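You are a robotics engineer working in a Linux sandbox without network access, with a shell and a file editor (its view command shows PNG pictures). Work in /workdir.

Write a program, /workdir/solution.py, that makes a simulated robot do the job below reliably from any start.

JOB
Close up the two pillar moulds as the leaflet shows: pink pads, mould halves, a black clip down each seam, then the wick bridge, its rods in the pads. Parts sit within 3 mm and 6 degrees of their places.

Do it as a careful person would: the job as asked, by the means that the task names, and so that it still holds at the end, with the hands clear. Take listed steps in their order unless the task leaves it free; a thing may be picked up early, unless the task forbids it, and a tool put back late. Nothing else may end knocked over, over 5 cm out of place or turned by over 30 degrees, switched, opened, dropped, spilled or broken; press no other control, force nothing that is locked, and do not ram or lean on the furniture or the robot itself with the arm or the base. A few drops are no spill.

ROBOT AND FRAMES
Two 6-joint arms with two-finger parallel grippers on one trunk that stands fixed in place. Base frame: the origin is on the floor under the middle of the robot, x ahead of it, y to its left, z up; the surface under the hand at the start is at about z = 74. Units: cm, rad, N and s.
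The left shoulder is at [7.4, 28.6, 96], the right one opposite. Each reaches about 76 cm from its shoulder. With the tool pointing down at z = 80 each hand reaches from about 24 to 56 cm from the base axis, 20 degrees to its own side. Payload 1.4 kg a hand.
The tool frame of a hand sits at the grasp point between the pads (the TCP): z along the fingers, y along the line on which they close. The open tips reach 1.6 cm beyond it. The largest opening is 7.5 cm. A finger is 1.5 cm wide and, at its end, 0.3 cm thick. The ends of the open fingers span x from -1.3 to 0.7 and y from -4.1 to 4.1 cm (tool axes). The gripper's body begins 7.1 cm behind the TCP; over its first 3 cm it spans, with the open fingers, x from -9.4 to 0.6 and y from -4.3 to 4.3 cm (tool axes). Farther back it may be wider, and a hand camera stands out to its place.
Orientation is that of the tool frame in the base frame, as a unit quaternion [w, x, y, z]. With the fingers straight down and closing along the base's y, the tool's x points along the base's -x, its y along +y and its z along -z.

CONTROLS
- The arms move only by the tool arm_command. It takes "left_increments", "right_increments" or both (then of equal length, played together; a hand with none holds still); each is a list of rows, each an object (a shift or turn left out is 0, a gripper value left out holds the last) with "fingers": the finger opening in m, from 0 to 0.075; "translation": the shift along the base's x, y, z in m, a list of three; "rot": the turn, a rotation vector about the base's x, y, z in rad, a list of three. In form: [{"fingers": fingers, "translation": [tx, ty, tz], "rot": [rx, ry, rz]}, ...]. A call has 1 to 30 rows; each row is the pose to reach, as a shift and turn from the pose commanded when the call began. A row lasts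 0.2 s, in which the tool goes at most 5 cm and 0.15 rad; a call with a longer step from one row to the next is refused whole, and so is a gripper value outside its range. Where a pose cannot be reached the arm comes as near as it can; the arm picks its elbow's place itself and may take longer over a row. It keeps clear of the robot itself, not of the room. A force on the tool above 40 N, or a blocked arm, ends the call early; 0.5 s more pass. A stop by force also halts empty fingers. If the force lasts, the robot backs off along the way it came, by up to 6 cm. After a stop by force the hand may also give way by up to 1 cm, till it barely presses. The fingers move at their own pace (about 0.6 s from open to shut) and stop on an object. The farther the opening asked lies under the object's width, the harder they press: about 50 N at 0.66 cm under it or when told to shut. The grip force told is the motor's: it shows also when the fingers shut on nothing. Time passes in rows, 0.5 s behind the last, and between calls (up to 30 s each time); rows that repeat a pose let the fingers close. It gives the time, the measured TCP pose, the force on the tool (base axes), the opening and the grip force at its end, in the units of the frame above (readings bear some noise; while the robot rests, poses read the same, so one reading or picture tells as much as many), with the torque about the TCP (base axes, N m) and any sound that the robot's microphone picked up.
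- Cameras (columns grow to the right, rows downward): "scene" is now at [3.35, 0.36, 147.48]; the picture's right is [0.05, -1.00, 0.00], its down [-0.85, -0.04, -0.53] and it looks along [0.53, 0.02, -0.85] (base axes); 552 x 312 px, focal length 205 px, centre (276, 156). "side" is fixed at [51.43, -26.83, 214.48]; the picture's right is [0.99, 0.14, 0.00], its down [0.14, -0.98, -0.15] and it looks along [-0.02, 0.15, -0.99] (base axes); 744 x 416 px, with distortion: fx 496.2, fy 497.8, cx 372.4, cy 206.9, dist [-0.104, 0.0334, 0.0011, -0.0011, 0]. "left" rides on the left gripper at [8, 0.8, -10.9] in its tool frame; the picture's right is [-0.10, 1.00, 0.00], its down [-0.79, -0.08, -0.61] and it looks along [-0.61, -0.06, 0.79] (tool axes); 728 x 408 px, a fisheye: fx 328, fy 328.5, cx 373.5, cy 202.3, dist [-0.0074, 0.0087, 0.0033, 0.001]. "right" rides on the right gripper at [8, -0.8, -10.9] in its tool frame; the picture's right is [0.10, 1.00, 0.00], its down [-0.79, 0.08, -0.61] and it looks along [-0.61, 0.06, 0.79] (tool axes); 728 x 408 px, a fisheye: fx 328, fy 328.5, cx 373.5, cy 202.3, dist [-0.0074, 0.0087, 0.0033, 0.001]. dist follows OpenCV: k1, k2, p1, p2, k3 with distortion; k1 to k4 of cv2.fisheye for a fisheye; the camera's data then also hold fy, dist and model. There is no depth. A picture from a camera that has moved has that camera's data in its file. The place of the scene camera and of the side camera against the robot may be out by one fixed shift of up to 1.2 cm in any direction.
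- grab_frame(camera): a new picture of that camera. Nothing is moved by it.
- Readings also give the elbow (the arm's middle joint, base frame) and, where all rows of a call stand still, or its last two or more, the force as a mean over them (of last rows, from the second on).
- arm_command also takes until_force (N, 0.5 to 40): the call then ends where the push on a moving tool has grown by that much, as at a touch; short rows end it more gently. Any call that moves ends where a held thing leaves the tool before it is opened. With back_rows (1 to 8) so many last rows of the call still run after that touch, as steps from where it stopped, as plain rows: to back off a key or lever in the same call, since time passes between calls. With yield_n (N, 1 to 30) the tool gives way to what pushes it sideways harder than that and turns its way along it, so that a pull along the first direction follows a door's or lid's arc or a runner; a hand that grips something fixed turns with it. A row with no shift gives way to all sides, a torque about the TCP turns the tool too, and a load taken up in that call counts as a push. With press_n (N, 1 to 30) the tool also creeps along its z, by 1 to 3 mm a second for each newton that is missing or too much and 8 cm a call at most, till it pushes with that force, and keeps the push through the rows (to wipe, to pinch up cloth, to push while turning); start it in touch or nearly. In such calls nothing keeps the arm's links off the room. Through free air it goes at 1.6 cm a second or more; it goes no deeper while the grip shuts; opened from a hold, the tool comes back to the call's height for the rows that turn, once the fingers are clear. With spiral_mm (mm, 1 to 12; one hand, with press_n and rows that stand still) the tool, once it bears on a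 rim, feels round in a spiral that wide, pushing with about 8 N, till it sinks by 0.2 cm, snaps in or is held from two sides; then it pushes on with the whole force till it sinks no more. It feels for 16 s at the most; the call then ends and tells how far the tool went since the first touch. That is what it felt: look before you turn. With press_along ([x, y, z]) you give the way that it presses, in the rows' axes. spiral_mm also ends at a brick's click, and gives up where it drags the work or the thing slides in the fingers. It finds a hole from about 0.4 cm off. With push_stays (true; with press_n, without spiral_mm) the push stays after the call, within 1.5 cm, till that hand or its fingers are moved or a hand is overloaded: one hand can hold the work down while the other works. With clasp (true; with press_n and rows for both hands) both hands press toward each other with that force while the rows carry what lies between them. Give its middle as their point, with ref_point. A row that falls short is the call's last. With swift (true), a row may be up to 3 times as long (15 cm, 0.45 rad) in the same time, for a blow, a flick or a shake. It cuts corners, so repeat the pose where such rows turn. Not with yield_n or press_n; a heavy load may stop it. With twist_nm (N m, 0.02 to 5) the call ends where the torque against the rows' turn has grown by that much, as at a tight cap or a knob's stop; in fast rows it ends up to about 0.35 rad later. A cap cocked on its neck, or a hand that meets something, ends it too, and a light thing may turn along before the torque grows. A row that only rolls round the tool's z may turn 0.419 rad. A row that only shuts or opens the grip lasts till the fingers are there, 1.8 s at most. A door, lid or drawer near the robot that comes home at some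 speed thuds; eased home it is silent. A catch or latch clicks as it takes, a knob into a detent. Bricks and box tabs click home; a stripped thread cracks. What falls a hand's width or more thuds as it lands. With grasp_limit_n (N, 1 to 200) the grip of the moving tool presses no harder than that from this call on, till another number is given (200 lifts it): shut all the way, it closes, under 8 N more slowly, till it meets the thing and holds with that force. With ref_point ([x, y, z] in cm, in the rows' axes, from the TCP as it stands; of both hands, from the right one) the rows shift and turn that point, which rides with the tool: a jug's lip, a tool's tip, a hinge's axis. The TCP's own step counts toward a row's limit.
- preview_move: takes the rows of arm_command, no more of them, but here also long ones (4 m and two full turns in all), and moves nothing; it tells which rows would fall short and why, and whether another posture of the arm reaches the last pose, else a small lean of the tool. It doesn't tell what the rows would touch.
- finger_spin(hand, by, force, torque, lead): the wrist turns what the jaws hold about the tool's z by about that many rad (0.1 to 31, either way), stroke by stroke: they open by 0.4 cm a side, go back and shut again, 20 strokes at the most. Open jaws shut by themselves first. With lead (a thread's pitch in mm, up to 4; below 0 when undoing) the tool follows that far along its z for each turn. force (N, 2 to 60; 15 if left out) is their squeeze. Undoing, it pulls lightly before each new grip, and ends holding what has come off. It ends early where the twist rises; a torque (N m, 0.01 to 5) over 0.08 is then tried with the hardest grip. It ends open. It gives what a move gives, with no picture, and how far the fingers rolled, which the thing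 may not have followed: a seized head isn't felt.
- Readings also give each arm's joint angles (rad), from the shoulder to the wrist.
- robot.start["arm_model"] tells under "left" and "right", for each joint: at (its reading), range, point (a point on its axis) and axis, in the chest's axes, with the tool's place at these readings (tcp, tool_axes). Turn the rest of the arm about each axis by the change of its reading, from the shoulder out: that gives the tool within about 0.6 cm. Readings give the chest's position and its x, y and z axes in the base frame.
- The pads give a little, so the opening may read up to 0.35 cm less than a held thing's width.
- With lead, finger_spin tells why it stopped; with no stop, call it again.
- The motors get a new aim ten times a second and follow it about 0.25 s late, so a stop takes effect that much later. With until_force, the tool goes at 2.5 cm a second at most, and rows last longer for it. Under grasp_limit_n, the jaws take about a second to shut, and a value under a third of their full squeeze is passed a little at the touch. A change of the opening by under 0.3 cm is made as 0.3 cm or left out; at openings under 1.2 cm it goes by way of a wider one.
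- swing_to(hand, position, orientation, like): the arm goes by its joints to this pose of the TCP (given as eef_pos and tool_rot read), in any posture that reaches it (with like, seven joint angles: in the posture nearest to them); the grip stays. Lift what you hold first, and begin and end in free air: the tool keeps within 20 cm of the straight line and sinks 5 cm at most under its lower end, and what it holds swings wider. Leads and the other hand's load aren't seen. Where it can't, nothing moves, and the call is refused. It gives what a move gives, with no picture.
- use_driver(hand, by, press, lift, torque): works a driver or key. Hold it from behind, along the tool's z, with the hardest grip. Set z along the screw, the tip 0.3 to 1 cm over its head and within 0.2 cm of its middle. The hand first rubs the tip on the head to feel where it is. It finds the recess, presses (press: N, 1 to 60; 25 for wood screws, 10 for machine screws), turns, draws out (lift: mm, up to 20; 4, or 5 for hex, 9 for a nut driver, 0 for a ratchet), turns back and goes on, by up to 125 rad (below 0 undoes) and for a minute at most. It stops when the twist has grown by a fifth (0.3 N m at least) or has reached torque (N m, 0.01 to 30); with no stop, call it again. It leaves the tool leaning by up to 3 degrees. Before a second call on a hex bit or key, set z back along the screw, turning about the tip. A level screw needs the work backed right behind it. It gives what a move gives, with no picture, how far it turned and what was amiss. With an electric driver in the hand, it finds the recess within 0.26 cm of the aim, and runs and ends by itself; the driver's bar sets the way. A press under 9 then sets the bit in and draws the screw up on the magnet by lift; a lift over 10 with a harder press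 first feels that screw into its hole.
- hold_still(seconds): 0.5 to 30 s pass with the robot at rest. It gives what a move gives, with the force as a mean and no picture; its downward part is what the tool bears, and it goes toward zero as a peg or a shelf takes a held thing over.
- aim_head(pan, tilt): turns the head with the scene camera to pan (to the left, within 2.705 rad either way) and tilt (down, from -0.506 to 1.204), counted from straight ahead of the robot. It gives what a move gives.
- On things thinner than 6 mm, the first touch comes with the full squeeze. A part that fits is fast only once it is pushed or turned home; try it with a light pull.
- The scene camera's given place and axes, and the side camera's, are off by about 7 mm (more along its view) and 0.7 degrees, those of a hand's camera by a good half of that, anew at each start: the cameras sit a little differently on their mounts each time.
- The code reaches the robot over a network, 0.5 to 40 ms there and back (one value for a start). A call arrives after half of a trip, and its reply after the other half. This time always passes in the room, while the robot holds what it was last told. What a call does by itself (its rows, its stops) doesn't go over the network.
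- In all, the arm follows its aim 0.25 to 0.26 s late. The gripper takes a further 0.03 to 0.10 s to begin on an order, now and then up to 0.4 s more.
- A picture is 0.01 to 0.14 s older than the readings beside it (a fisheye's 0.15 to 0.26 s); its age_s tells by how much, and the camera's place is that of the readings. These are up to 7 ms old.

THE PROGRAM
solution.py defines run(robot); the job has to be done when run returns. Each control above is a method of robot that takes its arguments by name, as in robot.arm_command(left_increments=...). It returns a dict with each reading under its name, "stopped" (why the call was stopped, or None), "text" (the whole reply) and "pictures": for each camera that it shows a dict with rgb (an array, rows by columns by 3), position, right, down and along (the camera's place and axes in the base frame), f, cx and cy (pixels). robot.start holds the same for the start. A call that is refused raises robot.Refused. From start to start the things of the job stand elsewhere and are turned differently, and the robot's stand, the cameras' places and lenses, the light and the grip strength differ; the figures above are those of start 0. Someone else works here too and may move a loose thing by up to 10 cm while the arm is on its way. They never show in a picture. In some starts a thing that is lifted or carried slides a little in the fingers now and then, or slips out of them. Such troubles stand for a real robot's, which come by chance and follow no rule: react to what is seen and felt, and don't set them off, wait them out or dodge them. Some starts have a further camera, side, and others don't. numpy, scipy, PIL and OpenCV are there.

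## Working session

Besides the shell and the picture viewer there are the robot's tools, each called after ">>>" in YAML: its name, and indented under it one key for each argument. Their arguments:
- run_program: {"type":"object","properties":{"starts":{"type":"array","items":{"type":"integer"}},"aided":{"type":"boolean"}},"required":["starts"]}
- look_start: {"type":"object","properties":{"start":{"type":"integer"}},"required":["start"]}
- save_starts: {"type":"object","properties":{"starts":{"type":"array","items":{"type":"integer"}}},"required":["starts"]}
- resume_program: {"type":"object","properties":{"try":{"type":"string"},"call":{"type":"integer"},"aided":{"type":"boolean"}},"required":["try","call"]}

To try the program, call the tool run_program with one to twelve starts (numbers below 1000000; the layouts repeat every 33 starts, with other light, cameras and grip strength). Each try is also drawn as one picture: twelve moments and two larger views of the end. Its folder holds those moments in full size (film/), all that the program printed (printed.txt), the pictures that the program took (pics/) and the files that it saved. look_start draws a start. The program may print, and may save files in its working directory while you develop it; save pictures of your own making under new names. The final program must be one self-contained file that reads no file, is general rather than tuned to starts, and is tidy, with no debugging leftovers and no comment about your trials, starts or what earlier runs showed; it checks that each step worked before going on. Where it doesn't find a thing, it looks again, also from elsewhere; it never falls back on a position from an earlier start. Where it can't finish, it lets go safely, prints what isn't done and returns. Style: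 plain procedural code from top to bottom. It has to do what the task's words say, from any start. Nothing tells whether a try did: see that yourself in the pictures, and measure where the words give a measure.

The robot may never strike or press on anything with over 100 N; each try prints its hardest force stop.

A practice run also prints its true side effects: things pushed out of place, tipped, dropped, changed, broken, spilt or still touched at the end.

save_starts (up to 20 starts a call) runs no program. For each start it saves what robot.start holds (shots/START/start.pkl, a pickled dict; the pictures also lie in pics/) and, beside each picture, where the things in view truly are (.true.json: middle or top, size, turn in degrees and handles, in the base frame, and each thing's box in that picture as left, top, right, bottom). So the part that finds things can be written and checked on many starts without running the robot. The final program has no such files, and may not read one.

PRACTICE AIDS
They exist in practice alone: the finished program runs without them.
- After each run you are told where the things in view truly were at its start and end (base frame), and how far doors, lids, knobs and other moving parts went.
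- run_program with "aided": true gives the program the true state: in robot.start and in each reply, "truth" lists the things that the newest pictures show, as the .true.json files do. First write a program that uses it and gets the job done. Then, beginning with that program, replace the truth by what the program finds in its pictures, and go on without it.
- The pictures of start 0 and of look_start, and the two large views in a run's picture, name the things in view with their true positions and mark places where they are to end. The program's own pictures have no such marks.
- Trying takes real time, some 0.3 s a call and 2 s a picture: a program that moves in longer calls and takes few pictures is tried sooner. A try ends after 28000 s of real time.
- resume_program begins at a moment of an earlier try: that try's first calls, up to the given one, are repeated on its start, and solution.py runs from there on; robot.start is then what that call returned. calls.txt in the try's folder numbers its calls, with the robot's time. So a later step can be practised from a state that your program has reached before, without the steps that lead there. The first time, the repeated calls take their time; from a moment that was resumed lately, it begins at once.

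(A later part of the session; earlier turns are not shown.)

```bash
cd /workdir/dev; wc -l src/*; cat src/8_plan.py
```

```text
   131 src/1_geometry.py
   158 src/2_shapes.py
   110 src/3_bodies.py
   268 src/4_vision.py
   221 src/5_search.py
   237 src/6_track.py
   187 src/7_motion.py
   285 src/8_plan.py
   529 src/9_job.py
  2126 total
# ---------------------------------------------------------------- choosing grips

DOWN = pose(turn=Y * np.pi)
USUAL_TILTS, ODD_TILTS = range(-28, 77, 4), [*range(-176, -40, 12), -36, *range(84, 181, 12)]
ODD = 4.0     # the cost of a way of doing things that is only a last resort
ELBOW_ROOM = 0.6     # a loose part that is closer than this to the gripper is in its way
STRAIGHT_LIFT = {"pad": 2.0, "half": 3.0, "clip": 5.5, "bridge": 2.5}


def sunk_part(tilt, depth):
    """From where to where along a rim, counted from their hold, the fingers reach below it at this tilt and depth."""
    outline = np.concatenate([np.linspace(FINGER[i, [edge, 0]], FINGER[i + 1, [edge, 0]], 40)
                              for edge in (1, 2) for i in (1, 2, 3)]) - PINCH[::2]
    along, down = (outline @ pose(turn=Y * tilt * DEG)[:3:2, :3:2]).T
    return np.array([along[down > -depth].min(), along[down > -depth].max()])


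def grip_pose(point, face, tilt, along=0.0, skew=0.0):
    """The fingers closing on this point, across the direction face; angles are in degrees."""
    return (pose(point, Z * (face - 90) * DEG) @ DOWN @ pose(X * along, X * skew * DEG)
            @ pose(turn=-Y * tilt * DEG) @ pose(-PINCH))


def wall_grips(sides, tilt):
    """Pinches in the middle of each wall of a mould half, as deep as the walls beside it allow."""
    for depth in np.arange(1.3, -0.3, -0.05):
        if np.ptp(sunk_part(tilt, depth)) < 2 * APOTHEM[sides] * np.tan(np.pi / sides) - 0.55:
            break
    point, along = [APOTHEM[sides] + WALL / 2, 0, HALF_HEIGHT - depth], -sunk_part(tilt, depth).mean()
    return [(pose(turn=Z * face) @ grip_pose(point, flip, tilt, along), 3 * max(0, 0.8 - depth) ** 2)
            for face in np.arange(1, sides, 2) * np.pi / sides for flip in (0, 180)]


def rim_grips(sides, tilt):
    """Shallow pinches beside each corner of a half's rim, also askew. They keep the gripper off the table when it lies there."""
    corners = half_ring(sides, APOTHEM[sides] + WALL / 2, 0.2)
    rim = np.c_[np.r_[[[10, 0.2]], corners, [[-10, 0.2]]], np.full(len(corners) + 2, HALF_HEIGHT - 0.6)]
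    sunk, grips = sunk_part(tilt, 0.6), []
    for corner, onward in zip(np.r_[rim[1:-1], rim[1:-1]], np.r_[rim[2:] - rim[1:-1], rim[:-2] - rim[1:-1]]):
        if np.ptp(sunk) < np.linalg.norm(onward) - 0.6:
            point, heading = corner + 0.4 * unit(onward), np.arctan2(onward[1], onward[0]) / DEG
            grips += [(grip_pose(point, heading + face, tilt, -edge, skew), 2 * ODD + abs(skew) / 8)
                      for face, edge in zip((270, 90), sunk) for skew in (-30, -15, 0, 15, 30)]
    return grips


def family(kind):
    return kind.split()[-1].rstrip("46")


def grip_width(kind, grip):
    return WALL if family(kind) == "half" else np.ptp(SHAPES[kind]["bulk"] @ grip[:3, 1])


def grips_at(kind, tilt):
    """The fingers' poses in a part's frame at this tilt, each with a cost for holding less surely."""
    sides, usual = 6 if kind.endswith("6") else 4, tilt in USUAL_TILTS
    corners = np.arange(sides) * 360 / sides
    faces = corners + 180 / sides
    if family(kind) == "pad":
        over_rim = RIM_TOP - PLATE_TOP + 0.15 + 0.6 * np.cos(tilt * DEG) + 0.47 * abs(np.sin(tilt * DEG))
        point, along = Z * (over_rim if usual else PAD_HEIGHT / 2), usual * max(0, tilt - 30) / 35
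        return ([(grip_pose(point, face, tilt, along), 0) for face in faces]
                + [(grip_pose(point, face, tilt, along + 0.4), ODD) for face in faces if along > 0.35]
                + [(grip_pose(Z * (1.75 if usual else PAD_HEIGHT / 2), corner, tilt), 2 * ODD) for corner in corners])
    if family(kind) == "clip":
        return [(grip_pose(Z * 3.3, face, tilt), ODD * (face % 90 > 0)) for face in range(0, 360, 45)]
    if family(kind) == "half" and abs(tilt) < 80:
        return wall_grips(sides, tilt) + rim_grips(sides, tilt)
    if kind == "bridge" and usual:
        grips = [(grip_pose(Z * (ROD_LENGTH + 0.62), face, tilt, along, skew) @ pose(-Z * back), abs(along) / 20 + cost)
                 for along in (-9, -6, -4, 0, 4, 6, 9) for face in (90, 270)
                 for skew, back, cost in ((0, 0, 0), (-90, 0.3, ODD), (90, 0.3, ODD), (180, 0.35, ODD))]
        return [(grip, cost) for grip, cost in grips if gripper_gaps(grip[None], CLOUDS[kind], 3.6)[0] > 0.4]
    return []


def as_table(grips):
    return dict(zip(("pose", "tilt", "cost", "width", "leeway"), map(np.array, zip(*grips))))


@functools.lru_cache(maxsize=None)
def grip_table(kind, odd_ones):
    """The usual grips on a part; the odd ones are for parts that stand far off or have fallen over."""
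    return as_table([(grip, tilt, cost, grip_width(kind, grip), 0.0)
                     for tilt in [*USUAL_TILTS, *ODD_TILTS] for grip, cost in grips_at(kind, tilt)
                     if odd_ones or (tilt in USUAL_TILTS and cost < ODD)])


def present_hold(thing):
    return as_table([(inverse(thing["rest"]), 0, 0, thing["width"], 1.2)])


def gripper_gaps(poses, points, widths):
    """For each pose of the fingers, opened a little beyond a width, the gripper's distance from these points."""
    if not len(points) or not len(poses):
        return np.full(len(poses), 10.0)
    x, y, z = ((points - poses[:, None, :3, 3]) @ poses[:, :3, :3]).transpose(2, 0, 1)
    y, half = abs(y), np.reshape(widths, (-1, 1)) / 2
    back, front, thick = (np.interp(z, FINGER[:, 0], FINGER[:, column]) for column in (1, 2, 3))
    fingers = (back - x, x - front, half - y, y - half - 0.6 - thick, -7.1 - z, z - 1.6)
    body = (-10.0 - x, x - 1.0, y - np.maximum(4.7, half + 3.2), -26 - z, z + 6.5 + 0.08 * x)
    camera = (-x, x - 10.2, y - 2.2, -13.3 - z, z + 9.8, 0.785 * x + 0.62 * z - 0.75)
    return np.min([functools.reduce(np.maximum, sides).min(1) for sides in (fingers, body, camera)], 0)


def cloud_of(body):
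    return apply(place(body), CLOUDS[body["kind"]])


def loose_parts():
    return [thing for thing in things("loose") if family(thing["kind"]) in ("pad", "half", "clip")]


def obstacles(near, *but):
    """Points on everything round this place, except on these things."""
    clouds = [cloud_of(body) for body in solids()
              if body["kind"] in CLOUDS and body["state"] != "held" and not any(body is other for other in but)]
    points = np.concatenate(clouds + [WORLD["clutter"]])
    return points[np.linalg.norm(points - near, axis=1) < 26 + points[:, 2] - TABLE]


def table_gaps(poses, grips):
    """How far the fingertips, and the rest of the gripper, stay from the table. A present hold is allowed a little more."""
    heights = corners_along(2, poses, grips["width"] + 2.0) - TABLE
    return heights[..., :4].min(-1) - 0.1 + grips["leeway"], heights[..., 4:].min(-1) - 0.4 + grips["leeway"]


def crowding(thing, T, grips, wanted):
    """For each wanted grip on a thing at this pose, the cost of coming close to the table and to other things.

    Only loose parts may be in the way: they can be set aside, each of them once."""
    movable = [part for part in loose_parts() if part["detour"] or not part["set aside"]]
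    poses, costs = T @ grips["pose"], np.full(len(wanted), np.inf)
    gaps, firm_gaps = (gripper_gaps(poses[wanted], obstacles(T[:3, 3], thing, *but), grips["width"][wanted])
                       for but in ([], movable))
    tight = np.clip(1 - np.minimum(gaps, table_gaps(poses, grips)[1][wanted]) / 1.5, 0, 1.5)
    costs[wanted] = np.where(firm_gaps < -0.2, np.inf, 2 * tight ** 2 + 3 * (gaps < np.minimum(firm_gaps, ELBOW_ROOM)))
    return costs


def strain(places, grips, lift):
    """For each place of a thing, each hand and each grip, the cost of the arm being near its limits there or above."""
    poses = np.asarray(places)[:, None] @ grips["pose"]
    clear = (np.minimum(*table_gaps(poses, grips)) > 0) & (poses[..., 2, 2] < 0.2)
    room = np.full((len(places), 2, len(grips["pose"])), -1.0)
    for side, hand in enumerate(SIDE):
        room[:, side][clear] = np.minimum(*(joints_for(hand, raised(poses[clear], up))[1] for up in (0, lift)))
    return np.where(room < 0, np.inf, 2.5 * np.clip(1 - room / 0.12, 0, 1) ** 2)


def effort(thing, T, grips, lift):
    """For each hand and grip, the cost of holding a thing at this pose."""
    costs = strain([T], grips, lift)[0]
    return costs + crowding(thing, T, grips, np.isfinite(costs).any(0))


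def sharing(places, grips):
    """Costs that keep each hand to its own end of the bridge, so that both can hold it at these places."""
    along = corners_along(0, grips["pose"], grips["width"])
    end = (along.min(1) > 1.5).astype(float) - (along.max(1) < -1.5)
    leftward = np.asarray(places)[:, 1, 0, None, None] * np.array(list(SIDE.values()))[:, None] * end
    return np.where(leftward > 0.7, 0, np.inf)


def spare_places(thing, stances, count):
    """So many poses on free parts of the table, each with a cost for how close other things are."""
    spots, shape = WORLD["free table"], shape_of(thing)
    points = np.concatenate([cloud_of(body)[::3] for body in WORLD["bodies"] if body is not thing and body["kind"] in CLOUDS])
    gaps = np.linalg.norm(spots[:, None, :2] - points[:, :2], axis=2).min(1) - min(shape["half size"][0], 9)
    free = np.flatnonzero(gaps > 2)
    ways = [stance @ pose(turn=Z * spin * DEG) @ pose(-shape["middle"])
            for stance, _ in stances for spin in range(0, 360, stances[0][1])]
    turns = [on_support(thing["kind"], pose(turn=Z * yaw * DEG) @ way, 0) for way in ways for yaw in range(0, 360, 20)]
    pairs = np.random.default_rng(0).permutation(len(free) * len(turns))[:count]
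    spot, turn = free[pairs // len(turns)], pairs % len(turns)
    places = np.array(turns)[turn]
    places[:, :3, 3] += spots[spot]
    return places, np.clip(1 - gaps[spot] / 7, 0, 1)


def tried_in_vain(poses):
    """For each pose of the fingers, a cost for each earlier try from much the same pose."""
    return sum(ODD * (np.linalg.norm(poses[:, :3, 3] - T[:3, 3], axis=1) < 1.5)
               * (np.linalg.norm(poses[:, :3, :3] - T[:3, :3], axis=(1, 2)) < 0.25) for T in WORLD["tried poses"])


def taking_costs(thing, odd_ones):
    """The grips to choose from, and the cost for each hand of taking the thing so. A present hold is the first grip."""
    grips, T = grip_table(thing["kind"], odd_ones), place(thing)
    if thing["state"] != "held":
        lift = (0.3 if odd_ones else 1.0) + 3.5 * (thing["state"] == "stored")
        return grips, grips["cost"] + effort(thing, T, grips, lift) + tried_in_vain(T @ grips["pose"])
    grips = {name: np.r_[column, grips[name]] for name, column in present_hold(thing).items()}
    costs = np.full((2, len(grips["cost"])), np.inf)
    if thing["offered"]:
        costs = grips["cost"] + effort(thing, T, grips, 1.0) + tried_in_vain(T @ grips["pose"]) + sharing([T], grips)[0]
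    holder = [held_by(hand) is thing for hand in SIDE]
    costs[holder] = np.where(np.arange(costs.shape[1]) == 0, 0, np.inf)
    return grips, costs


def seating_costs(thing, seats, grips):
    """The cost for each seat, hand and grip. A clip may be let go a little short of home."""
    lift = STRAIGHT_LIFT[family(thing["kind"])]
    costs = np.array([effort(thing, T, grips, lift) for T in seats])
    if family(thing["kind"]) == "clip":
        costs = np.minimum(costs, [ODD + effort(thing, raised(T, 1.8), grips, lift - 1.8) for T in seats])
    finger_under = abs(grips["pose"][:, 2, 1]) > 0.5
    return costs + grips["cost"] + ((grips["tilt"] - 5) / 25) ** 2 + 5 * ODD * finger_under


def onward_costs(costs, hand_over):
    """From the costs for each hand and grip of going on from spare places, those for each hand that brings a thing."""
    best = costs.min(2)
    return np.where(hand_over[:, None], best[:, ::-1], best.min(1, keepdims=True))[:, :, None]


def spare_place_plan(thing, seats, grips, taking, seating):
    """The best plan that first takes the thing to a spare place. The bridge can't stand there: it is handed over.

    A thing that has fallen over may need two more spare places before it is held the right way up."""
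    toppled = thing["fell"] and (thing["came from"] if thing["state"] == "held" else place(thing))[2, 2] < 0.9
    toppled &= family(thing["kind"]) != "half"
    places, tight = spare_places(thing, STANCES[thing["kind"]][:None if toppled else 1], 1200 if toppled else 2500)
    hand_over = (thing["kind"] == "bridge") & ((places[:, 2, 2] > 0.9) | (np.arange(len(places)) % 4 > 0))
    places[hand_over, 2, 3] = TABLE + (17 if toppled else 12) - ROD_LENGTH * places[hand_over, 2, 2]
    there_and_on = [np.linalg.norm(places[:, :3, 3] - T[:3, 3], axis=1) / 100 for T in (place(thing), seats[0])]
    detour = (1.2 + tight + sum(there_and_on))[:, None, None]
    useful = np.flatnonzero((taking < taking.min() + 2 * ODD).any(0) | (seating < seating.min() + 2 * ODD).any(0) | toppled)
    grips, taking, seating = pick_rows(grips, useful), taking[:, useful], seating[:, useful]
    leaning = np.minimum(grips["tilt"] ** 2, 60 ** 2) / 50 ** 2
    there = strain(places, grips, 4.0) + np.where(hand_over[:, None, None], sharing(places, grips), 0)
    order = np.argsort((detour + there + taking + leaning + onward_costs(there + seating, hand_over)).min((1, 2)))
    places, hand_over, detour, there = (column[order if toppled else order[:45:3]] for column in (places, hand_over, detour, there))
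    there += [[crowding(thing, T, grips, np.isfinite(costs).any(0))] for T, costs in zip(places, there)]
    for _ in range(3 if toppled else 1):
        by_way_of = detour + there + leaning + onward_costs(there + seating, hand_over)
        seating = np.minimum(seating, by_way_of.min(0) + ODD + grips["cost"])
    index, side, grip = np.unravel_index((taking + by_way_of).argmin(), there.shape)
    return (taking + by_way_of).min(), side, useful[grip], None, places[index]


def plan_move(thing, seats):
    """Choose a hand, a grip, and the number of a seat, or else a spare place from which a seat can be reached."""
    for odd_ones in (False, True):
        grips, taking = taking_costs(thing, odd_ones)
        seating = seating_costs(thing, seats, grips)
        direct = taking + seating + (1000 if thing["kind"] == "unread clip" or thing["detour"] else 0)
        number, side, grip = np.unravel_index(direct.argmin(), direct.shape)
        plans = [(direct.min(), side, grip, number, None)]
        if direct.min() > taking.min() + seating.min() + 1.5:
            plans.append(spare_place_plan(thing, seats, grips, taking, seating.min(0)))
        cost, side, grip, number, spare = min(plans, key=lambda plan: plan[0])
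        if cost < 2 * ODD:
            break
    TRACE("plan", thing["kind"], thing["state"], list(SIDE)[side], "tilt", grips["tilt"][grip], "extra", round(grips["cost"][grip], 1), "cost", round(cost, 2), "direct", round(direct.min(), 2), "pick", round(taking.min(), 2), "seat", round(seating.min(), 2), None if spare is None else spare[:2, 3].round())
    if cost >= 1000:
        thing["detour"] = False
        if thing["state"] == "loose":
            forget(thing)
        raise Setback("no grip reaches it")
    return list(SIDE)[side], grips["pose"][grip], number, spare


# The parts in the leaflet's order, each with its kind and its seat on the base. The rear is the base's +y side.
MOULD_TOP = LEDGE + HALF_HEIGHT + CLIP_CAP
SEATS = {
    "six-sided pad": ("pad6", pose([SOCKET_X[6], 0, PLATE_TOP])),
    "square pad": ("pad4", pose([SOCKET_X[4], 0, PLATE_TOP])),
    "rear six-sided half": ("half6", pose([SOCKET_X[6], 0, LEDGE])),
    "rear square half": ("half4", pose([SOCKET_X[4], 0, LEDGE])),
    "front six-sided half": ("half6", pose([SOCKET_X[6], 0, LEDGE], Z * np.pi)),
    "front square half": ("half4", pose([SOCKET_X[4], 0, LEDGE], Z * np.pi)),
    "six-sided mould's inner clip": ("clip", pose([SOCKET_X[6] + CLIP_OUT, 0, MOULD_TOP - CLIP_HEIGHT])),
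    "square mould's inner clip": ("clip", pose([SOCKET_X[4] - CLIP_OUT, 0, MOULD_TOP - CLIP_HEIGHT], Z * np.pi)),
    "six-sided mould's outer clip": ("clip", pose([SOCKET_X[6] - CLIP_OUT, 0, MOULD_TOP - CLIP_HEIGHT], Z * np.pi)),
    "square mould's outer clip": ("clip", pose([SOCKET_X[4] + CLIP_OUT, 0, MOULD_TOP - CLIP_HEIGHT])),
    "wick bridge": ("bridge", pose(Z * (MOULD_TOP - ROD_LENGTH)))}


def alike_seats(kind, seat):
    """The seat in all the turns in which the part is the same."""
    count = {"pad6": 6, "pad4": 4, "bridge": 2}.get(kind, 1)
    return [seat @ pose(turn=Z * 2 * np.pi * turn / count) for turn in range(count)]
```

```bash
cd /workdir/dev; cat src/9_job.py
```

```text
# ---------------------------------------------------------------- finding the parts

def set_up(robot):
    WORLD.clear()
    WORLD.update({"robot": robot, "bodies": [], "cov": np.zeros((0, 0)), "eyes": {}, "arms": {},
                  "missing": 0, "refuted": [], "tried poses": []})
    for camera in ("scene", *SIDE):
        steady, offsets, unsteady = HAND_ERRORS if camera in SIDE else HEAD_ERRORS
        WORLD["eyes"][camera] = add_body(
            "eye", np.eye(4), unsteady, unsteady=unsteady, joints=np.inf, effects=0.0, mount=np.eye(4),
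            steady=add_body("error", np.eye(4), steady), offsets=add_body("error", np.eye(4), offsets),
            white=np.log(np.float32([165, 150, 130])))
    for hand in SIDE:
        eye = WORLD["eyes"][hand]
        WORLD["arms"][hand] = {"eye": eye, "fingers": add_body("fingers", np.eye(4), spread(0.35, 0.35, 0.3, 0.3), eye)}
    note(robot.start)
    for hand, arm in WORLD["arms"].items():
        arm["command"] = arm["eye"]["reading"]
        arm["eye"]["mount"] = inverse(arm["command"]) @ given_pose(robot.start["pictures"][hand])
    WORLD["stand"] = add_body("robot stand", np.eye(4), spread(0.1, 0.1, 0.1, 0.1))
    kinds = ["base", "block"] + [kind.replace("clip", "unread clip") for kind, _ in SEATS.values()]
    WORLD["base"], WORLD["block"], *_, bridge = [add_body(kind, np.eye(4), np.eye(6), state="lost") for kind in kinds]
    store(bridge)


def depth_in(region):
    return cv2.distanceTransform(np.uint8(region), cv2.DIST_L2, 5)


def chart_table(view):
    """From the head's picture, note where the table is bare, and where other things may stand on it."""
    bare = table_region(view, expected_colours(view) < UNMODELLED)
    table = cv2.morphologyEx(np.uint8(bare), cv2.MORPH_CLOSE, np.ones((13, 13))) > 0
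    free = (depth_in(bare) > 6) & (depth_in(depth_in(table) < 12) < 5.5)
    WORLD["free table"] = GROUND[3::3, ::3][free[3::3, ::3]]
    beyond = depth_in(~table)
    behind = (beyond > 1) & (beyond < 14) & (np.cumsum(bare, 0) > 15)
    WORLD["clutter"] = (GROUND + Z * (1 + 1.9 * beyond[..., None]))[:, ::2][behind[:, ::2]]


def stray_spots(view, thing, near, radius):
    """The spots round a point at which this view may show a lost thing, the nearest first."""
    spots = [spot for _, spot in stray_patches(view, thing["kind"], clues_for(view, thing["kind"]))]
    distances = [np.hypot(*(spot - near)[:2]) for spot in spots]
    return [spots[number] for number in np.argsort(distances) if distances[number] < radius]


def survey():
    """Look over the whole table with the head, the arms being out of the way."""
    for hand in SIDE:
        park(hand)
    for pan in (0.0, 0.45, -0.45):
        note(WORLD["robot"].aim_head(pan=pan, tilt=1.0))
        view = look("scene")
        if pan == 0:
            chart_table(view)
            for thing in things("lost"):
                thing["hints"] = stray_spots(view, thing, middle_of(thing), 100)[:3]
        if all(thing["fell"] for thing in things("lost")):
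            break


def use(hand):
    """Clear the table for this hand."""
    for other in SIDE:
        if other != hand and not (held_by(other) and held_by(other)["offered"]):
            park(other)


def peer_at(point, facing=Z):
    """Take a view with a hand's camera close to a point, if possible from the side that faces this way."""
    poses = np.array([pose(point, Z * heading * DEG) @ pose(turn=-Y * tilt * DEG) @ DOWN @ pose(turn=Z * roll * DEG) @ pose([aside, 0, -ahead])
                      for heading in range(-90, 91, 30) for tilt in (0, 25, 50, 70) for roll in range(-120, 121, 30)
                      for aside, ahead in ((4, 14), (14, 12), (20, 6), (10, 20))])
    poses = poses[corners_along(2, poses, 7.5).min(1) > CARRY_LEVEL - 1]
    poses = poses[corners_along(0, poses, 7.5).min(1) > STAND_FRONT + 1]
    poses = poses[gripper_gaps(poses, obstacles(point), 4) > 2]
    choices = []
    for hand in SIDE:
        sight = (poses @ WORLD["eyes"][hand]["mount"])[:, :3, 3] - point
        worth = (0.3 + unit(sight) @ facing) / np.linalg.norm(sight, axis=1)
        worth = np.where(joints_for(hand, poses)[1] < 0.03, -1, worth / (1 + tried_in_vain(poses)))
        choices.append((worth.max(), hand, poses[worth.argmax()]))
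    worth, hand, T = max(choices, key=lambda choice: choice[0])
    if worth > 0:
        use(hand)
        WORLD["tried poses"].append(T)
        travel(hand, T, None if held_by(hand) else 7.5)
    return look(hand)


def make_out(thing, spot):
    """Look at a spot from several sides to see whether this lost part is there, and how it lies."""
    kind, views, matches = thing["kind"], [], []
    for facing in (Y + 0.6 * Z, -Y + 0.6 * Z, Z):
        view = peer_at(spot, unit(facing))
        views.append({**view, "eye": dict(view["eye"]), "clues": clues_for(view, kind)})
        if thing["state"] != "lost":
            return
    for cover, T in best_covers(views, kind, spot):
        leeway = spread(0.4, 0.4, 5, 5, -T[:3, :3] @ SHAPES[kind]["bulk"].mean(0))
        set_loose(thing, T, leeway)
        matches.append((cover + 0.2 * try_pose(view, thing, T, leeway)[0], T, leeway))
        TRACE("cover", kind, round(cover, 3), thing["seen"], round(match_of(thing), 2), middle_of(thing).round(1), T[:3, 2].round(2))
    score, T, leeway = max(matches, key=lambda match: match[0])
    set_loose(thing, try_pose(view, thing, T, leeway / 4)[1], leeway)
    if score < 0.65:
        forget(thing)
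    elif kind == "bridge" and apart(T, in_block())[0] < 1.5 and T[2, 2] > 0.9:
        store(thing)
    else:
        thing["fell"] = True
        take_in(next(hand for hand in SIDE if WORLD["eyes"][hand] is view["eye"]), view["picture"])


def look_for(thing):
    """Look for a lost thing with the hands' cameras: where the head saw its colour, where it last was, and all over."""
    all_over = [(22, -30), (42, -35), (62, -25), (42, 0), (22, 0), (22, 30), (42, 35), (62, 25)]
    for spot in filter(in_work_area, thing["hints"] + [middle_of(thing)] + all_over):
        if thing["state"] == "lost":
            spot = np.r_[spot[:2], TABLE]
            strays = stray_spots(peer_at(spot), thing, spot, 15)
            if strays and thing["state"] == "lost" and thing["kind"] not in ("base", "block"):
                make_out(thing, strays[0])


def unseated(kind):
    return [thing for thing in solids() if thing["kind"].endswith(kind) and thing["seat"] is None]


def find(kind):
    """The parts of this kind that are yet to be seated. If none is known, look for one."""
    for thing in things("lost"):
        if not unseated(kind) and any(rides_on(body, thing) and body["kind"].endswith(kind) for body in WORLD["bodies"]):
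            look_for(thing)
    if not unseated(kind):
        WORLD["missing"] = -1
        raise Setback(f"no {family(kind)} is to be seen")
    return unseated(kind)


def choose_part(name):
    """The part to take next: one marked for a detour, else one for this seat that was begun with or is nearest."""
    kind, seat = SEATS[name]
    seat = place(WORLD["base"]) @ seat
    parts = [part for part in loose_parts() if part["detour"]] or find(kind)
    thing = min(parts, key=lambda part: (not part["begun"], part["kind"] == "unread clip", apart(place(part), seat)[0]))
    thing["begun"] = True
    if thing["kind"] == "unread clip":
        peer_at(middle_of(thing), -(place(thing) @ pose(turn=Z * thing["slot"][:4].argmax() * np.pi / 2))[:3, 0])
    if thing["state"] == "lost":
        raise Setback("something has been moved")
    if family(thing["kind"]) == "half" and abs(thing["T"][2, 2]) < 0.5:
        ends = thing["T"], thing["T"] @ upended(thing["kind"])
        thing["T"] = min(ends, key=lambda T: effort(thing, T, grip_table(thing["kind"], True), 1.0).min())
    return thing


# ---------------------------------------------------------------- picking up and putting down
# A target is a pose that counts from a body, or the mean of several such poses.

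def target_pose(target):
    poses = [place(body) @ T for body, T in target]
    return nudged(poses[0], np.mean([step_between(poses[0], T) for T in poses], 0))


def fingers_for(hand, T):
    """The fingers' pose that brings what they hold, or else themselves, to this pose."""
    return T @ inverse(held_by(hand)["T"]) if held_by(hand) else T


def check_hold(hand):
    """Make sure that the load of this hand is still between its fingers."""
    thing = held_by(hand)
    if thing and WORLD["arms"][hand]["fingers"]["opening"] < 0.4 * thing["width"]:
        thing["fell"] = True
        forget(thing)
        raise Setback("the part slipped out of the fingers")


def watch(hand, target):
    """Look with a hand, and make sure that its load is still in it and its target still there."""
    before = target_pose(target)
    check_hold(hand)
    look(hand)
    distance, angle = apart(before, target_pose(target))
    if distance > 2 or angle > 10 * DEG or any(rides_on(body, lost) for body, _ in target for lost in things("lost")):
        raise Setback("something has been moved")


def home_in(hand, target, offset, allowed, height_weight=0.33, move=steer):
    """Steer by the hand's camera till the load, or else the fingers, is at this offset from the target."""
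    for attempt in range(6):
        move(hand, fingers_for(hand, pose(offset) @ target_pose(target)))
        watch(hand, target)
        goal = within_reach(hand, fingers_for(hand, pose(offset) @ target_pose(target)))
        load = inverse(fingers_for(hand, np.eye(4)))
        miss = step_between(finger_pose(hand) @ load, goal @ load)
        TRACE("  miss", np.round(offset, 1), (miss[:3] * 10).round(1), (miss[3:] / DEG).round(1))
        worst = max(np.hypot(*miss[:2]), abs(miss[2]) * height_weight, np.linalg.norm(miss[3:]) * 2.5)
        if worst < allowed * (1 + attempt / 4):
            break
    if np.linalg.norm(miss[:3]) > 1.5:
        raise Setback("the arm doesn't get there")


def withdraw(hand, thing, opening, distance=3.5):
    """Open the fingers and draw them off a part. If something keeps them from opening, they must not wedge in it."""
    fingers, opening = WORLD["arms"][hand]["fingers"], min(opening, 7.5)
    ease_off(hand)
    set_fingers(hand, opening)
    if fingers["opening"] < opening - 0.3:
        TRACE("blocked opening", fingers["opening"], opening)
        set_fingers(hand, max(fingers["opening"] - 0.1, 0))
    T = finger_pose(hand)
    glide(hand, within_reach(hand, pose(way_out(thing, T) * distance) @ T))


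def close_on(hand, thing, grip):
    """Steer the fingers round a part and shut them. Returns the part's pose in their frame."""
    fingers, width, target = WORLD["arms"][hand]["fingers"], grip_width(thing["kind"], grip), [(thing, grip)]
    before = way_out(thing, target_pose(target)) * 2.6
    hovers = np.array([pose(before + Z * height) @ target_pose(target) for height in (3, 5, 7, 9)])
    first = np.argmax(np.minimum(gripper_gaps(hovers, obstacles(middle_of(thing), thing), width), 1.5))
    travel(hand, hovers[first], min(width + 2.0, 7.5))
    watch(hand, target)
    if first:
        home_in(hand, target, before + Z * 3, 0.5)
    seen, match = thing["seen"], match_of(thing)
    home_in(hand, target, before, 0.3)
    if max(match, match_of(thing)) < 0.5 and thing["state"] != "held":
        if max(seen, thing["seen"]) >= 12:
            forget(thing)
        raise Setback("the part is not to be seen between the fingers")
    if before[2] < 1.5 and family(thing["kind"]) == "half":
        for share in (0.6, 0):
            home_in(hand, target, before * share, 0.2, 1.0, glide)
    else:
        home_in(hand, target, before * 0, 0.15, 0.7)
    # The closing fingers square the part up between them; only a miss in their own plane stays.
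    miss = as_step(inverse(target_pose(target)) @ finger_pose(hand))
    set_fingers(hand, 0)
    TRACE("closed", fingers["opening"])
    skew = np.arcsin(grip[2, 1]) if family(thing["kind"]) == "half" else 0.0
    if not 0.4 * width < fingers["opening"] < width + 0.7 + abs(skew):
        raise Setback("the fingers missed the part")
    squared = turned_about(grip, apply(grip, PINCH), skew * unit(np.cross(Z, grip[:3, 1])))
    return inverse(squared @ nudged(np.eye(4), miss * [1, 0, 1, 0, 1, 0]))


def draw_out(hand):
    """Lift the bridge out of its block. The rods bind when askew, so it must neither droop nor be leaned."""
    bridge, block, low = held_by(hand), WORLD["block"], WORLD["arms"][hand]["command"]
    T, foot = finger_pose(hand), place(bridge)[:3, 3]
    tipped = turned_about(T, foot, np.cross(foot - T[:3, 3], Z) * 0.2 * DEG)
    inward = unit((SHOULDER[hand] - foot) * [1, 1, 0])
    for height in (2.0, 5.5):
        glide(hand, first_in_reach(hand, [pose(inward * shift + Z * height) @ tipped for shift in np.arange(0, 2, 0.1)]))
    watch(hand, [(WORLD["stand"], T)])
    if block["state"] == "lost" or (block["seen"] >= 12 and block["agrees"] < 0.7):
        press(hand, raised(low, -0.5))
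        store(bridge)
        withdraw(hand, bridge, bridge["width"] + 2.0)
        raise Setback("the block comes along with the bridge")


def pick_up(hand, thing, grip):
    """Grip a part, which the other hand may be holding out, and lift it a little."""
    fingers, width = WORLD["arms"][hand]["fingers"], grip_width(thing["kind"], grip)
    planned, givers = place(thing) @ grip, [other for other in SIDE if held_by(other)]
    stored = thing["state"] == "stored"
    use(hand)
    try:
        in_hand = close_on(hand, thing, grip)
    except Setback:
        WORLD["tried poses"].append(planned)
        withdraw(hand, thing, width + 2.0)
        raise
    thing.update({"came from": place(thing), "width": width, "offered": False})
    attach(thing, finger_pose(hand) @ in_hand, spread(0.08, 0.08, 1.3, 1.3, in_hand[:3, 3] - PINCH), fingers, "held")
    for giver in givers:
        withdraw(giver, thing, width + 2.0)
        park(giver)
    if stored:
        draw_out(hand)
    else:
        glide(hand, within_reach(hand, pose(4.0 * upward(finger_pose(hand))) @ finger_pose(hand)))
        watch(hand, [(WORLD["stand"], np.eye(4))])


def press(hand, command, wiggle=0.0):
    """Go slowly to a command, then circle this widely round it. The arm gives, so a command beyond a stop is a push."""
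    turns = np.arange(1, 19) * np.pi / 3
    circling = [pose(wiggle * np.sin(turn / 6) * np.array([np.cos(turn), np.sin(turn), 0])) @ command for turn in turns]
    play(hand, rows_along(hand, [command], 0.4) + (circling if wiggle else []) + [command])


def hold_out(hand, spot):
    """Offer the held part to the other hand at this pose."""
    travel(hand, fingers_for(hand, spot))
    watch(hand, [(WORLD["stand"], spot)])
    held_by(hand).update(offered=True, detour=False)


def put_down(hand, spot):
    """Stand the held part at a pose in which it rests, and let go of it."""
    thing, target = held_by(hand), [(WORLD["stand"], spot)]
    travel(hand, fingers_for(hand, raised(spot, 4)))
    watch(hand, target)
    home_in(hand, target, Z * 0.7, 0.35)
    drop = underside(thing["kind"], place(thing)) - underside(thing["kind"], spot)
    press(hand, raised(WORLD["arms"][hand]["command"], -drop - 0.3))
    set_loose(thing, nudged(spot, step_between(spot, place(thing)) * [1, 1, 0, 0, 0, 1]), spread(0.3, 0.03, 0.1, 3))
    withdraw(hand, thing, thing["width"] + 1.6)
    look(hand)


# ---------------------------------------------------------------- seating

# For each sort of part, the stops on the way to its seat: offset from the seat and the miss allowed there.
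APPROACH = {"pad": [((0, 0, 2.0), 0.25), ((0, 0, 1.0), 0.08)],
            "half": [((0, 0.7, 2.6), 0.3), ((0, 0.15, 1.2), 0.1)],
            "clip": [((0, 0, 5.0), 0.3), ((0, 0, 4.45), 0.05)],
            "bridge": [((0, 0, 9.8), 0.5), ((0, 0, 5.0), 0.5), ((0, 0, 2.3), 0.15)]}
# How far over its seat a part that misses comes to rest, below what it is surely in, and how far aside it is tried.
ENTRY = {"pad": (0.6, 0.3, 0.12), "half": (0.8, 0.45, 0.12), "clip": (4.0, 3.3, 0.09), "bridge": (1.5, 1.1, 0.5)}


def push_down(hand, target, command, wiggle=0.0):
    """Press to this command. Returns how far the held part then is above and beside its target."""
    press(hand, command, wiggle)
    check_hold(hand)
    look(hand)
    miss = step_between(target_pose(target), place(held_by(hand)))
    TRACE("pressed", wiggle, (miss[:3] * 10).round(1), (miss[3:] / DEG).round(1))
    return miss[2], np.hypot(*miss[:2])


def enter_seat(hand, target):
    """Steer the held part over its seat and ease it in. Only a light push is used: a mould tips over readily."""
    sort, axes = family(held_by(hand)["kind"]), target_pose(target)[:3, :3]
    stops, (entry, inside, dither) = APPROACH[sort], ENTRY[sort]
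    travel(hand, fingers_for(hand, pose(axes @ stops[0][0] * [3, 3, 1] + 2 * Z) @ target_pose(target)))
    watch(hand, target)
    across = unit(finger_pose(hand)[:3, 1] * [1, 1, 0])
    for attempt, (ahead, aside) in enumerate(((0, 0), (1, 0), (-1, 0), (0, 0.7), (0, -0.7), (2, 0), (-2, 0))):
        shift = dither * (ahead * np.cross(across, Z) + aside * across)
        for offset, allowed in stops[-1 if attempt else 0:]:
            home_in(hand, target, axes @ offset + shift, allowed)
        hover = WORLD["arms"][hand]["command"]
        if sort == "half":
            shift = shift - 0.15 * axes[:, 1]
        home = command_for(hand, fingers_for(hand, pose(shift) @ target_pose(target)))
        if sort == "half":
            press(hand, raised(home, 1.15))
        for depth, wiggle in ((0.9, 0), (1.3, 0 if sort == "clip" else 0.4)):
            above, beside = push_down(hand, target, raised(home, entry - depth), wiggle)
            if above < inside and beside < 0.6:
                return True
        press(hand, hover)
    return False


def push_home(hand, target):
    """Push a part that has entered its seat down as far as the fingers can follow it."""
    thing, short = held_by(hand), 0
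    if thing["kind"] == "clip":
        heights = np.arange(0, 2.5, 0.2)
        poses = np.array([fingers_for(hand, raised(target_pose(target), height)) for height in heights])
        short = heights[np.argmax(gripper_gaps(poses, obstacles(poses[0, :3, 3]), thing["width"]) > 0.15)]
    if thing["kind"] == "bridge":
        home_in(hand, target, Z * 0.5, 0.1)
    above = step_between(target_pose(target), place(thing))[2]
    home = command_for(hand, fingers_for(hand, raised(target_pose(target), short)))
    for depth in (0.25, 0.35, 0.7):
        if above > short + 0.2:
            above, _ = push_down(hand, target, raised(home, max(above - short - 1.8, -depth)))


def settle(thing, name):
    """Count a part as seated if it is close enough to this seat. Tells whether it is."""
    top = pose(shape_of(thing)["middle"] * [1, 1, 2])
    for seat in alike_seats(*SEATS[name]):
        seat = place(WORLD["base"]) @ seat
        distance, angle = apart(seat @ top, place(thing) @ top)
        if distance < (0.22 if thing["kind"] == "bridge" else 0.35) and angle < 6 * DEG:
            attach(thing, seat, SEAT_PLAY, WORLD["base"], "seated")
            thing["seat"] = name
    return thing["seat"] == name


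def check_seat(hand, thing, name, seat):
    """Make sure, from the hand that has just let go of it, that a part sits in its place."""
    top = shape_of(thing)["middle"] * [1, 1, 2]
    attach(thing, place(WORLD["base"]) @ seat, spread(0.15, 0.1, 1.5, 2, -top), WORLD["base"], "seated")
    follow_slide(look(hand), thing, (0, -0.4, -0.8, -1.2, -1.6), (), 6)
    TRACE("seated", thing["kind"], (step_between(seat @ pose(top), thing["T"] @ pose(top)) * np.repeat([10, 1 / DEG], 3)).round(1), thing["seen"], round(thing["agrees"], 2))
    if thing["seen"] >= 12 and thing["agrees"] < 0.35:
        thing["fell"] = True
        forget(thing)
        raise Setback("it is not in its seat")
    if not settle(thing, name):
        set_loose(thing, place(thing), spread(0.3, 0.3, 2, 2, -top))
        raise Setback("it doesn't sit right")


def seat_part(hand, name, seat):
    thing, target = held_by(hand), [(WORLD["base"], seat)]
    if thing["kind"] == "clip":
        target = [(half, inverse(half["rest"]) @ seat) for half in things("seated")
                  if family(half["kind"]) == "half" and apart(half["rest"], seat)[0] < 7.5]
    if not enter_seat(hand, target):
        thing["detour"] = True
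        raise Setback("it doesn't go in")
    push_home(hand, target)
    set_loose(thing, place(thing), spread(0.3, 0.3, 2, 2))
    withdraw(hand, thing, thing["width"] + 1.1, 7.0 if thing["kind"] == "bridge" else 3.5)
    check_seat(hand, thing, name, seat)


# ---------------------------------------------------------------- the job

def open_seats():
    return [name for name in SEATS if not any(thing["seat"] == name for thing in WORLD["bodies"])]


def easiest_place(hand, places, costs):
    """The one of these poses, which have these costs, at which the hand can best leave what it holds."""
    costs = costs + strain(places, present_hold(held_by(hand)), 4.0)[:, list(SIDE).index(hand), 0]
    if np.isinf(costs.min()):
        raise Setback("there is no place to put it")
    return places[costs.argmin()]


def lay_down(hand):
    """Put what a hand still holds on a free part of the table."""
    thing = held_by(hand)
    if thing:
        places, tight = spare_places(thing, STANCES[thing["kind"]], 2500)
        unsteady = (places[:, 2, 2] > 0.9) == (thing["kind"] == "bridge")
        put_down(hand, easiest_place(hand, places, tight + ODD * unsteady))


def in_the_way(thing, grip, places, room):
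    """The loose parts that the gripper would come closer to than this, with a thing so held at these places."""
    poses, width = np.array(places) @ grip, grip_width(thing["kind"], grip)
    return [part for part in loose_parts() if part is not thing and gripper_gaps(poses, cloud_of(part), width).min() < room]


def walled_in():
    """The loose parts that will be much harder to reach once the moulds stand."""
    moulds = np.concatenate([apply(place(WORLD["base"]) @ seat, CLOUDS[kind][::2])
                             for kind, seat in SEATS.values() if family(kind) in ("half", "clip")])
    parts = []
    for part in loose_parts():
        grips, costs = taking_costs(part, False)
        rows = np.flatnonzero(costs.min(0) < costs.min() + 2.5)
        if len(rows) and gripper_gaps(place(part) @ grips["pose"][rows], moulds, grips["width"][rows]).max() < 1:
            parts.append(part)
    return parts


def set_aside(parts):
    """Mark these parts, each only once, for a detour to a spare place. Tells whether any was marked."""
    parts = [part for part in parts if not part["set aside"]]
    for part in parts:
        TRACE("set aside", part["kind"], place(part)[:2, 3].round())
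        part.update({"set aside": True, "detour": True})
    return bool(parts)


def work_on(name):
    """Take the next step towards filling this seat."""
    TRACE("JOB", name)
    for hand in SIDE:
        check_hold(hand)
    if len(things("lost")) > WORLD["missing"]:
        survey()
        for thing in things("lost"):
            if thing["fell"]:
                look_for(thing)
    WORLD["missing"] = len(things("lost"))
    base = find("base")[0]
    if name == "rear six-sided half":
        set_aside(walled_in())
    thing = things("held")[0] if things("held") else choose_part(name)
    own = next(other for other in open_seats() if thing["kind"].endswith(SEATS[other][0]))
    if thing["state"] == "loose" and settle(thing, own):
        return
    thing["detour"] |= own != name
    seats = alike_seats(*SEATS[own])
    hand, grip, number, spare = plan_move(thing, [place(base) @ seat for seat in seats])
    goal = place(base) @ seats[number] if spare is None else spare
    if held_by(hand) is not thing:
        if thing["offered"] or not set_aside(in_the_way(thing, grip, [place(thing), goal], ELBOW_ROOM)):
            pick_up(hand, thing, grip)
    elif spare is None and set_aside(in_the_way(thing, grip, [goal], 0)):
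        thing["detour"] = True
    elif spare is None:
        seat_part(hand, name, seats[number])
    elif underside(thing["kind"], spare) < TABLE + 1:
        put_down(hand, spare)
    elif own == name:
        hold_out(hand, spare)
    else:
        put_down(hand, easiest_place(hand, np.array(alike_seats("bridge", in_block())), 0))


def attempt(label, step, *arguments):
    """Carry out a step, and report it if it does not work."""
    try:
        step(*arguments)
    except (Setback, WORLD["robot"].Refused) as trouble:
        TRACE("SETBACK", trouble)
        print(f"{label}: {trouble}")


def run(robot):
    set_up(robot)
    steps_left = dict.fromkeys(SEATS, 20)
    while open_seats() and steps_left[open_seats()[0]]:
        name = open_seats()[0]
        steps_left[name] -= 1
        attempt(name, work_on, name)
    for hand in SIDE:
        attempt("letting go", lay_down, hand)
        attempt("clearing the hands", park, hand)
    TRACE(look("scene") and "")
    print("Not done: " + ", ".join(open_seats()) if open_seats() else "Both moulds are closed up.")
```

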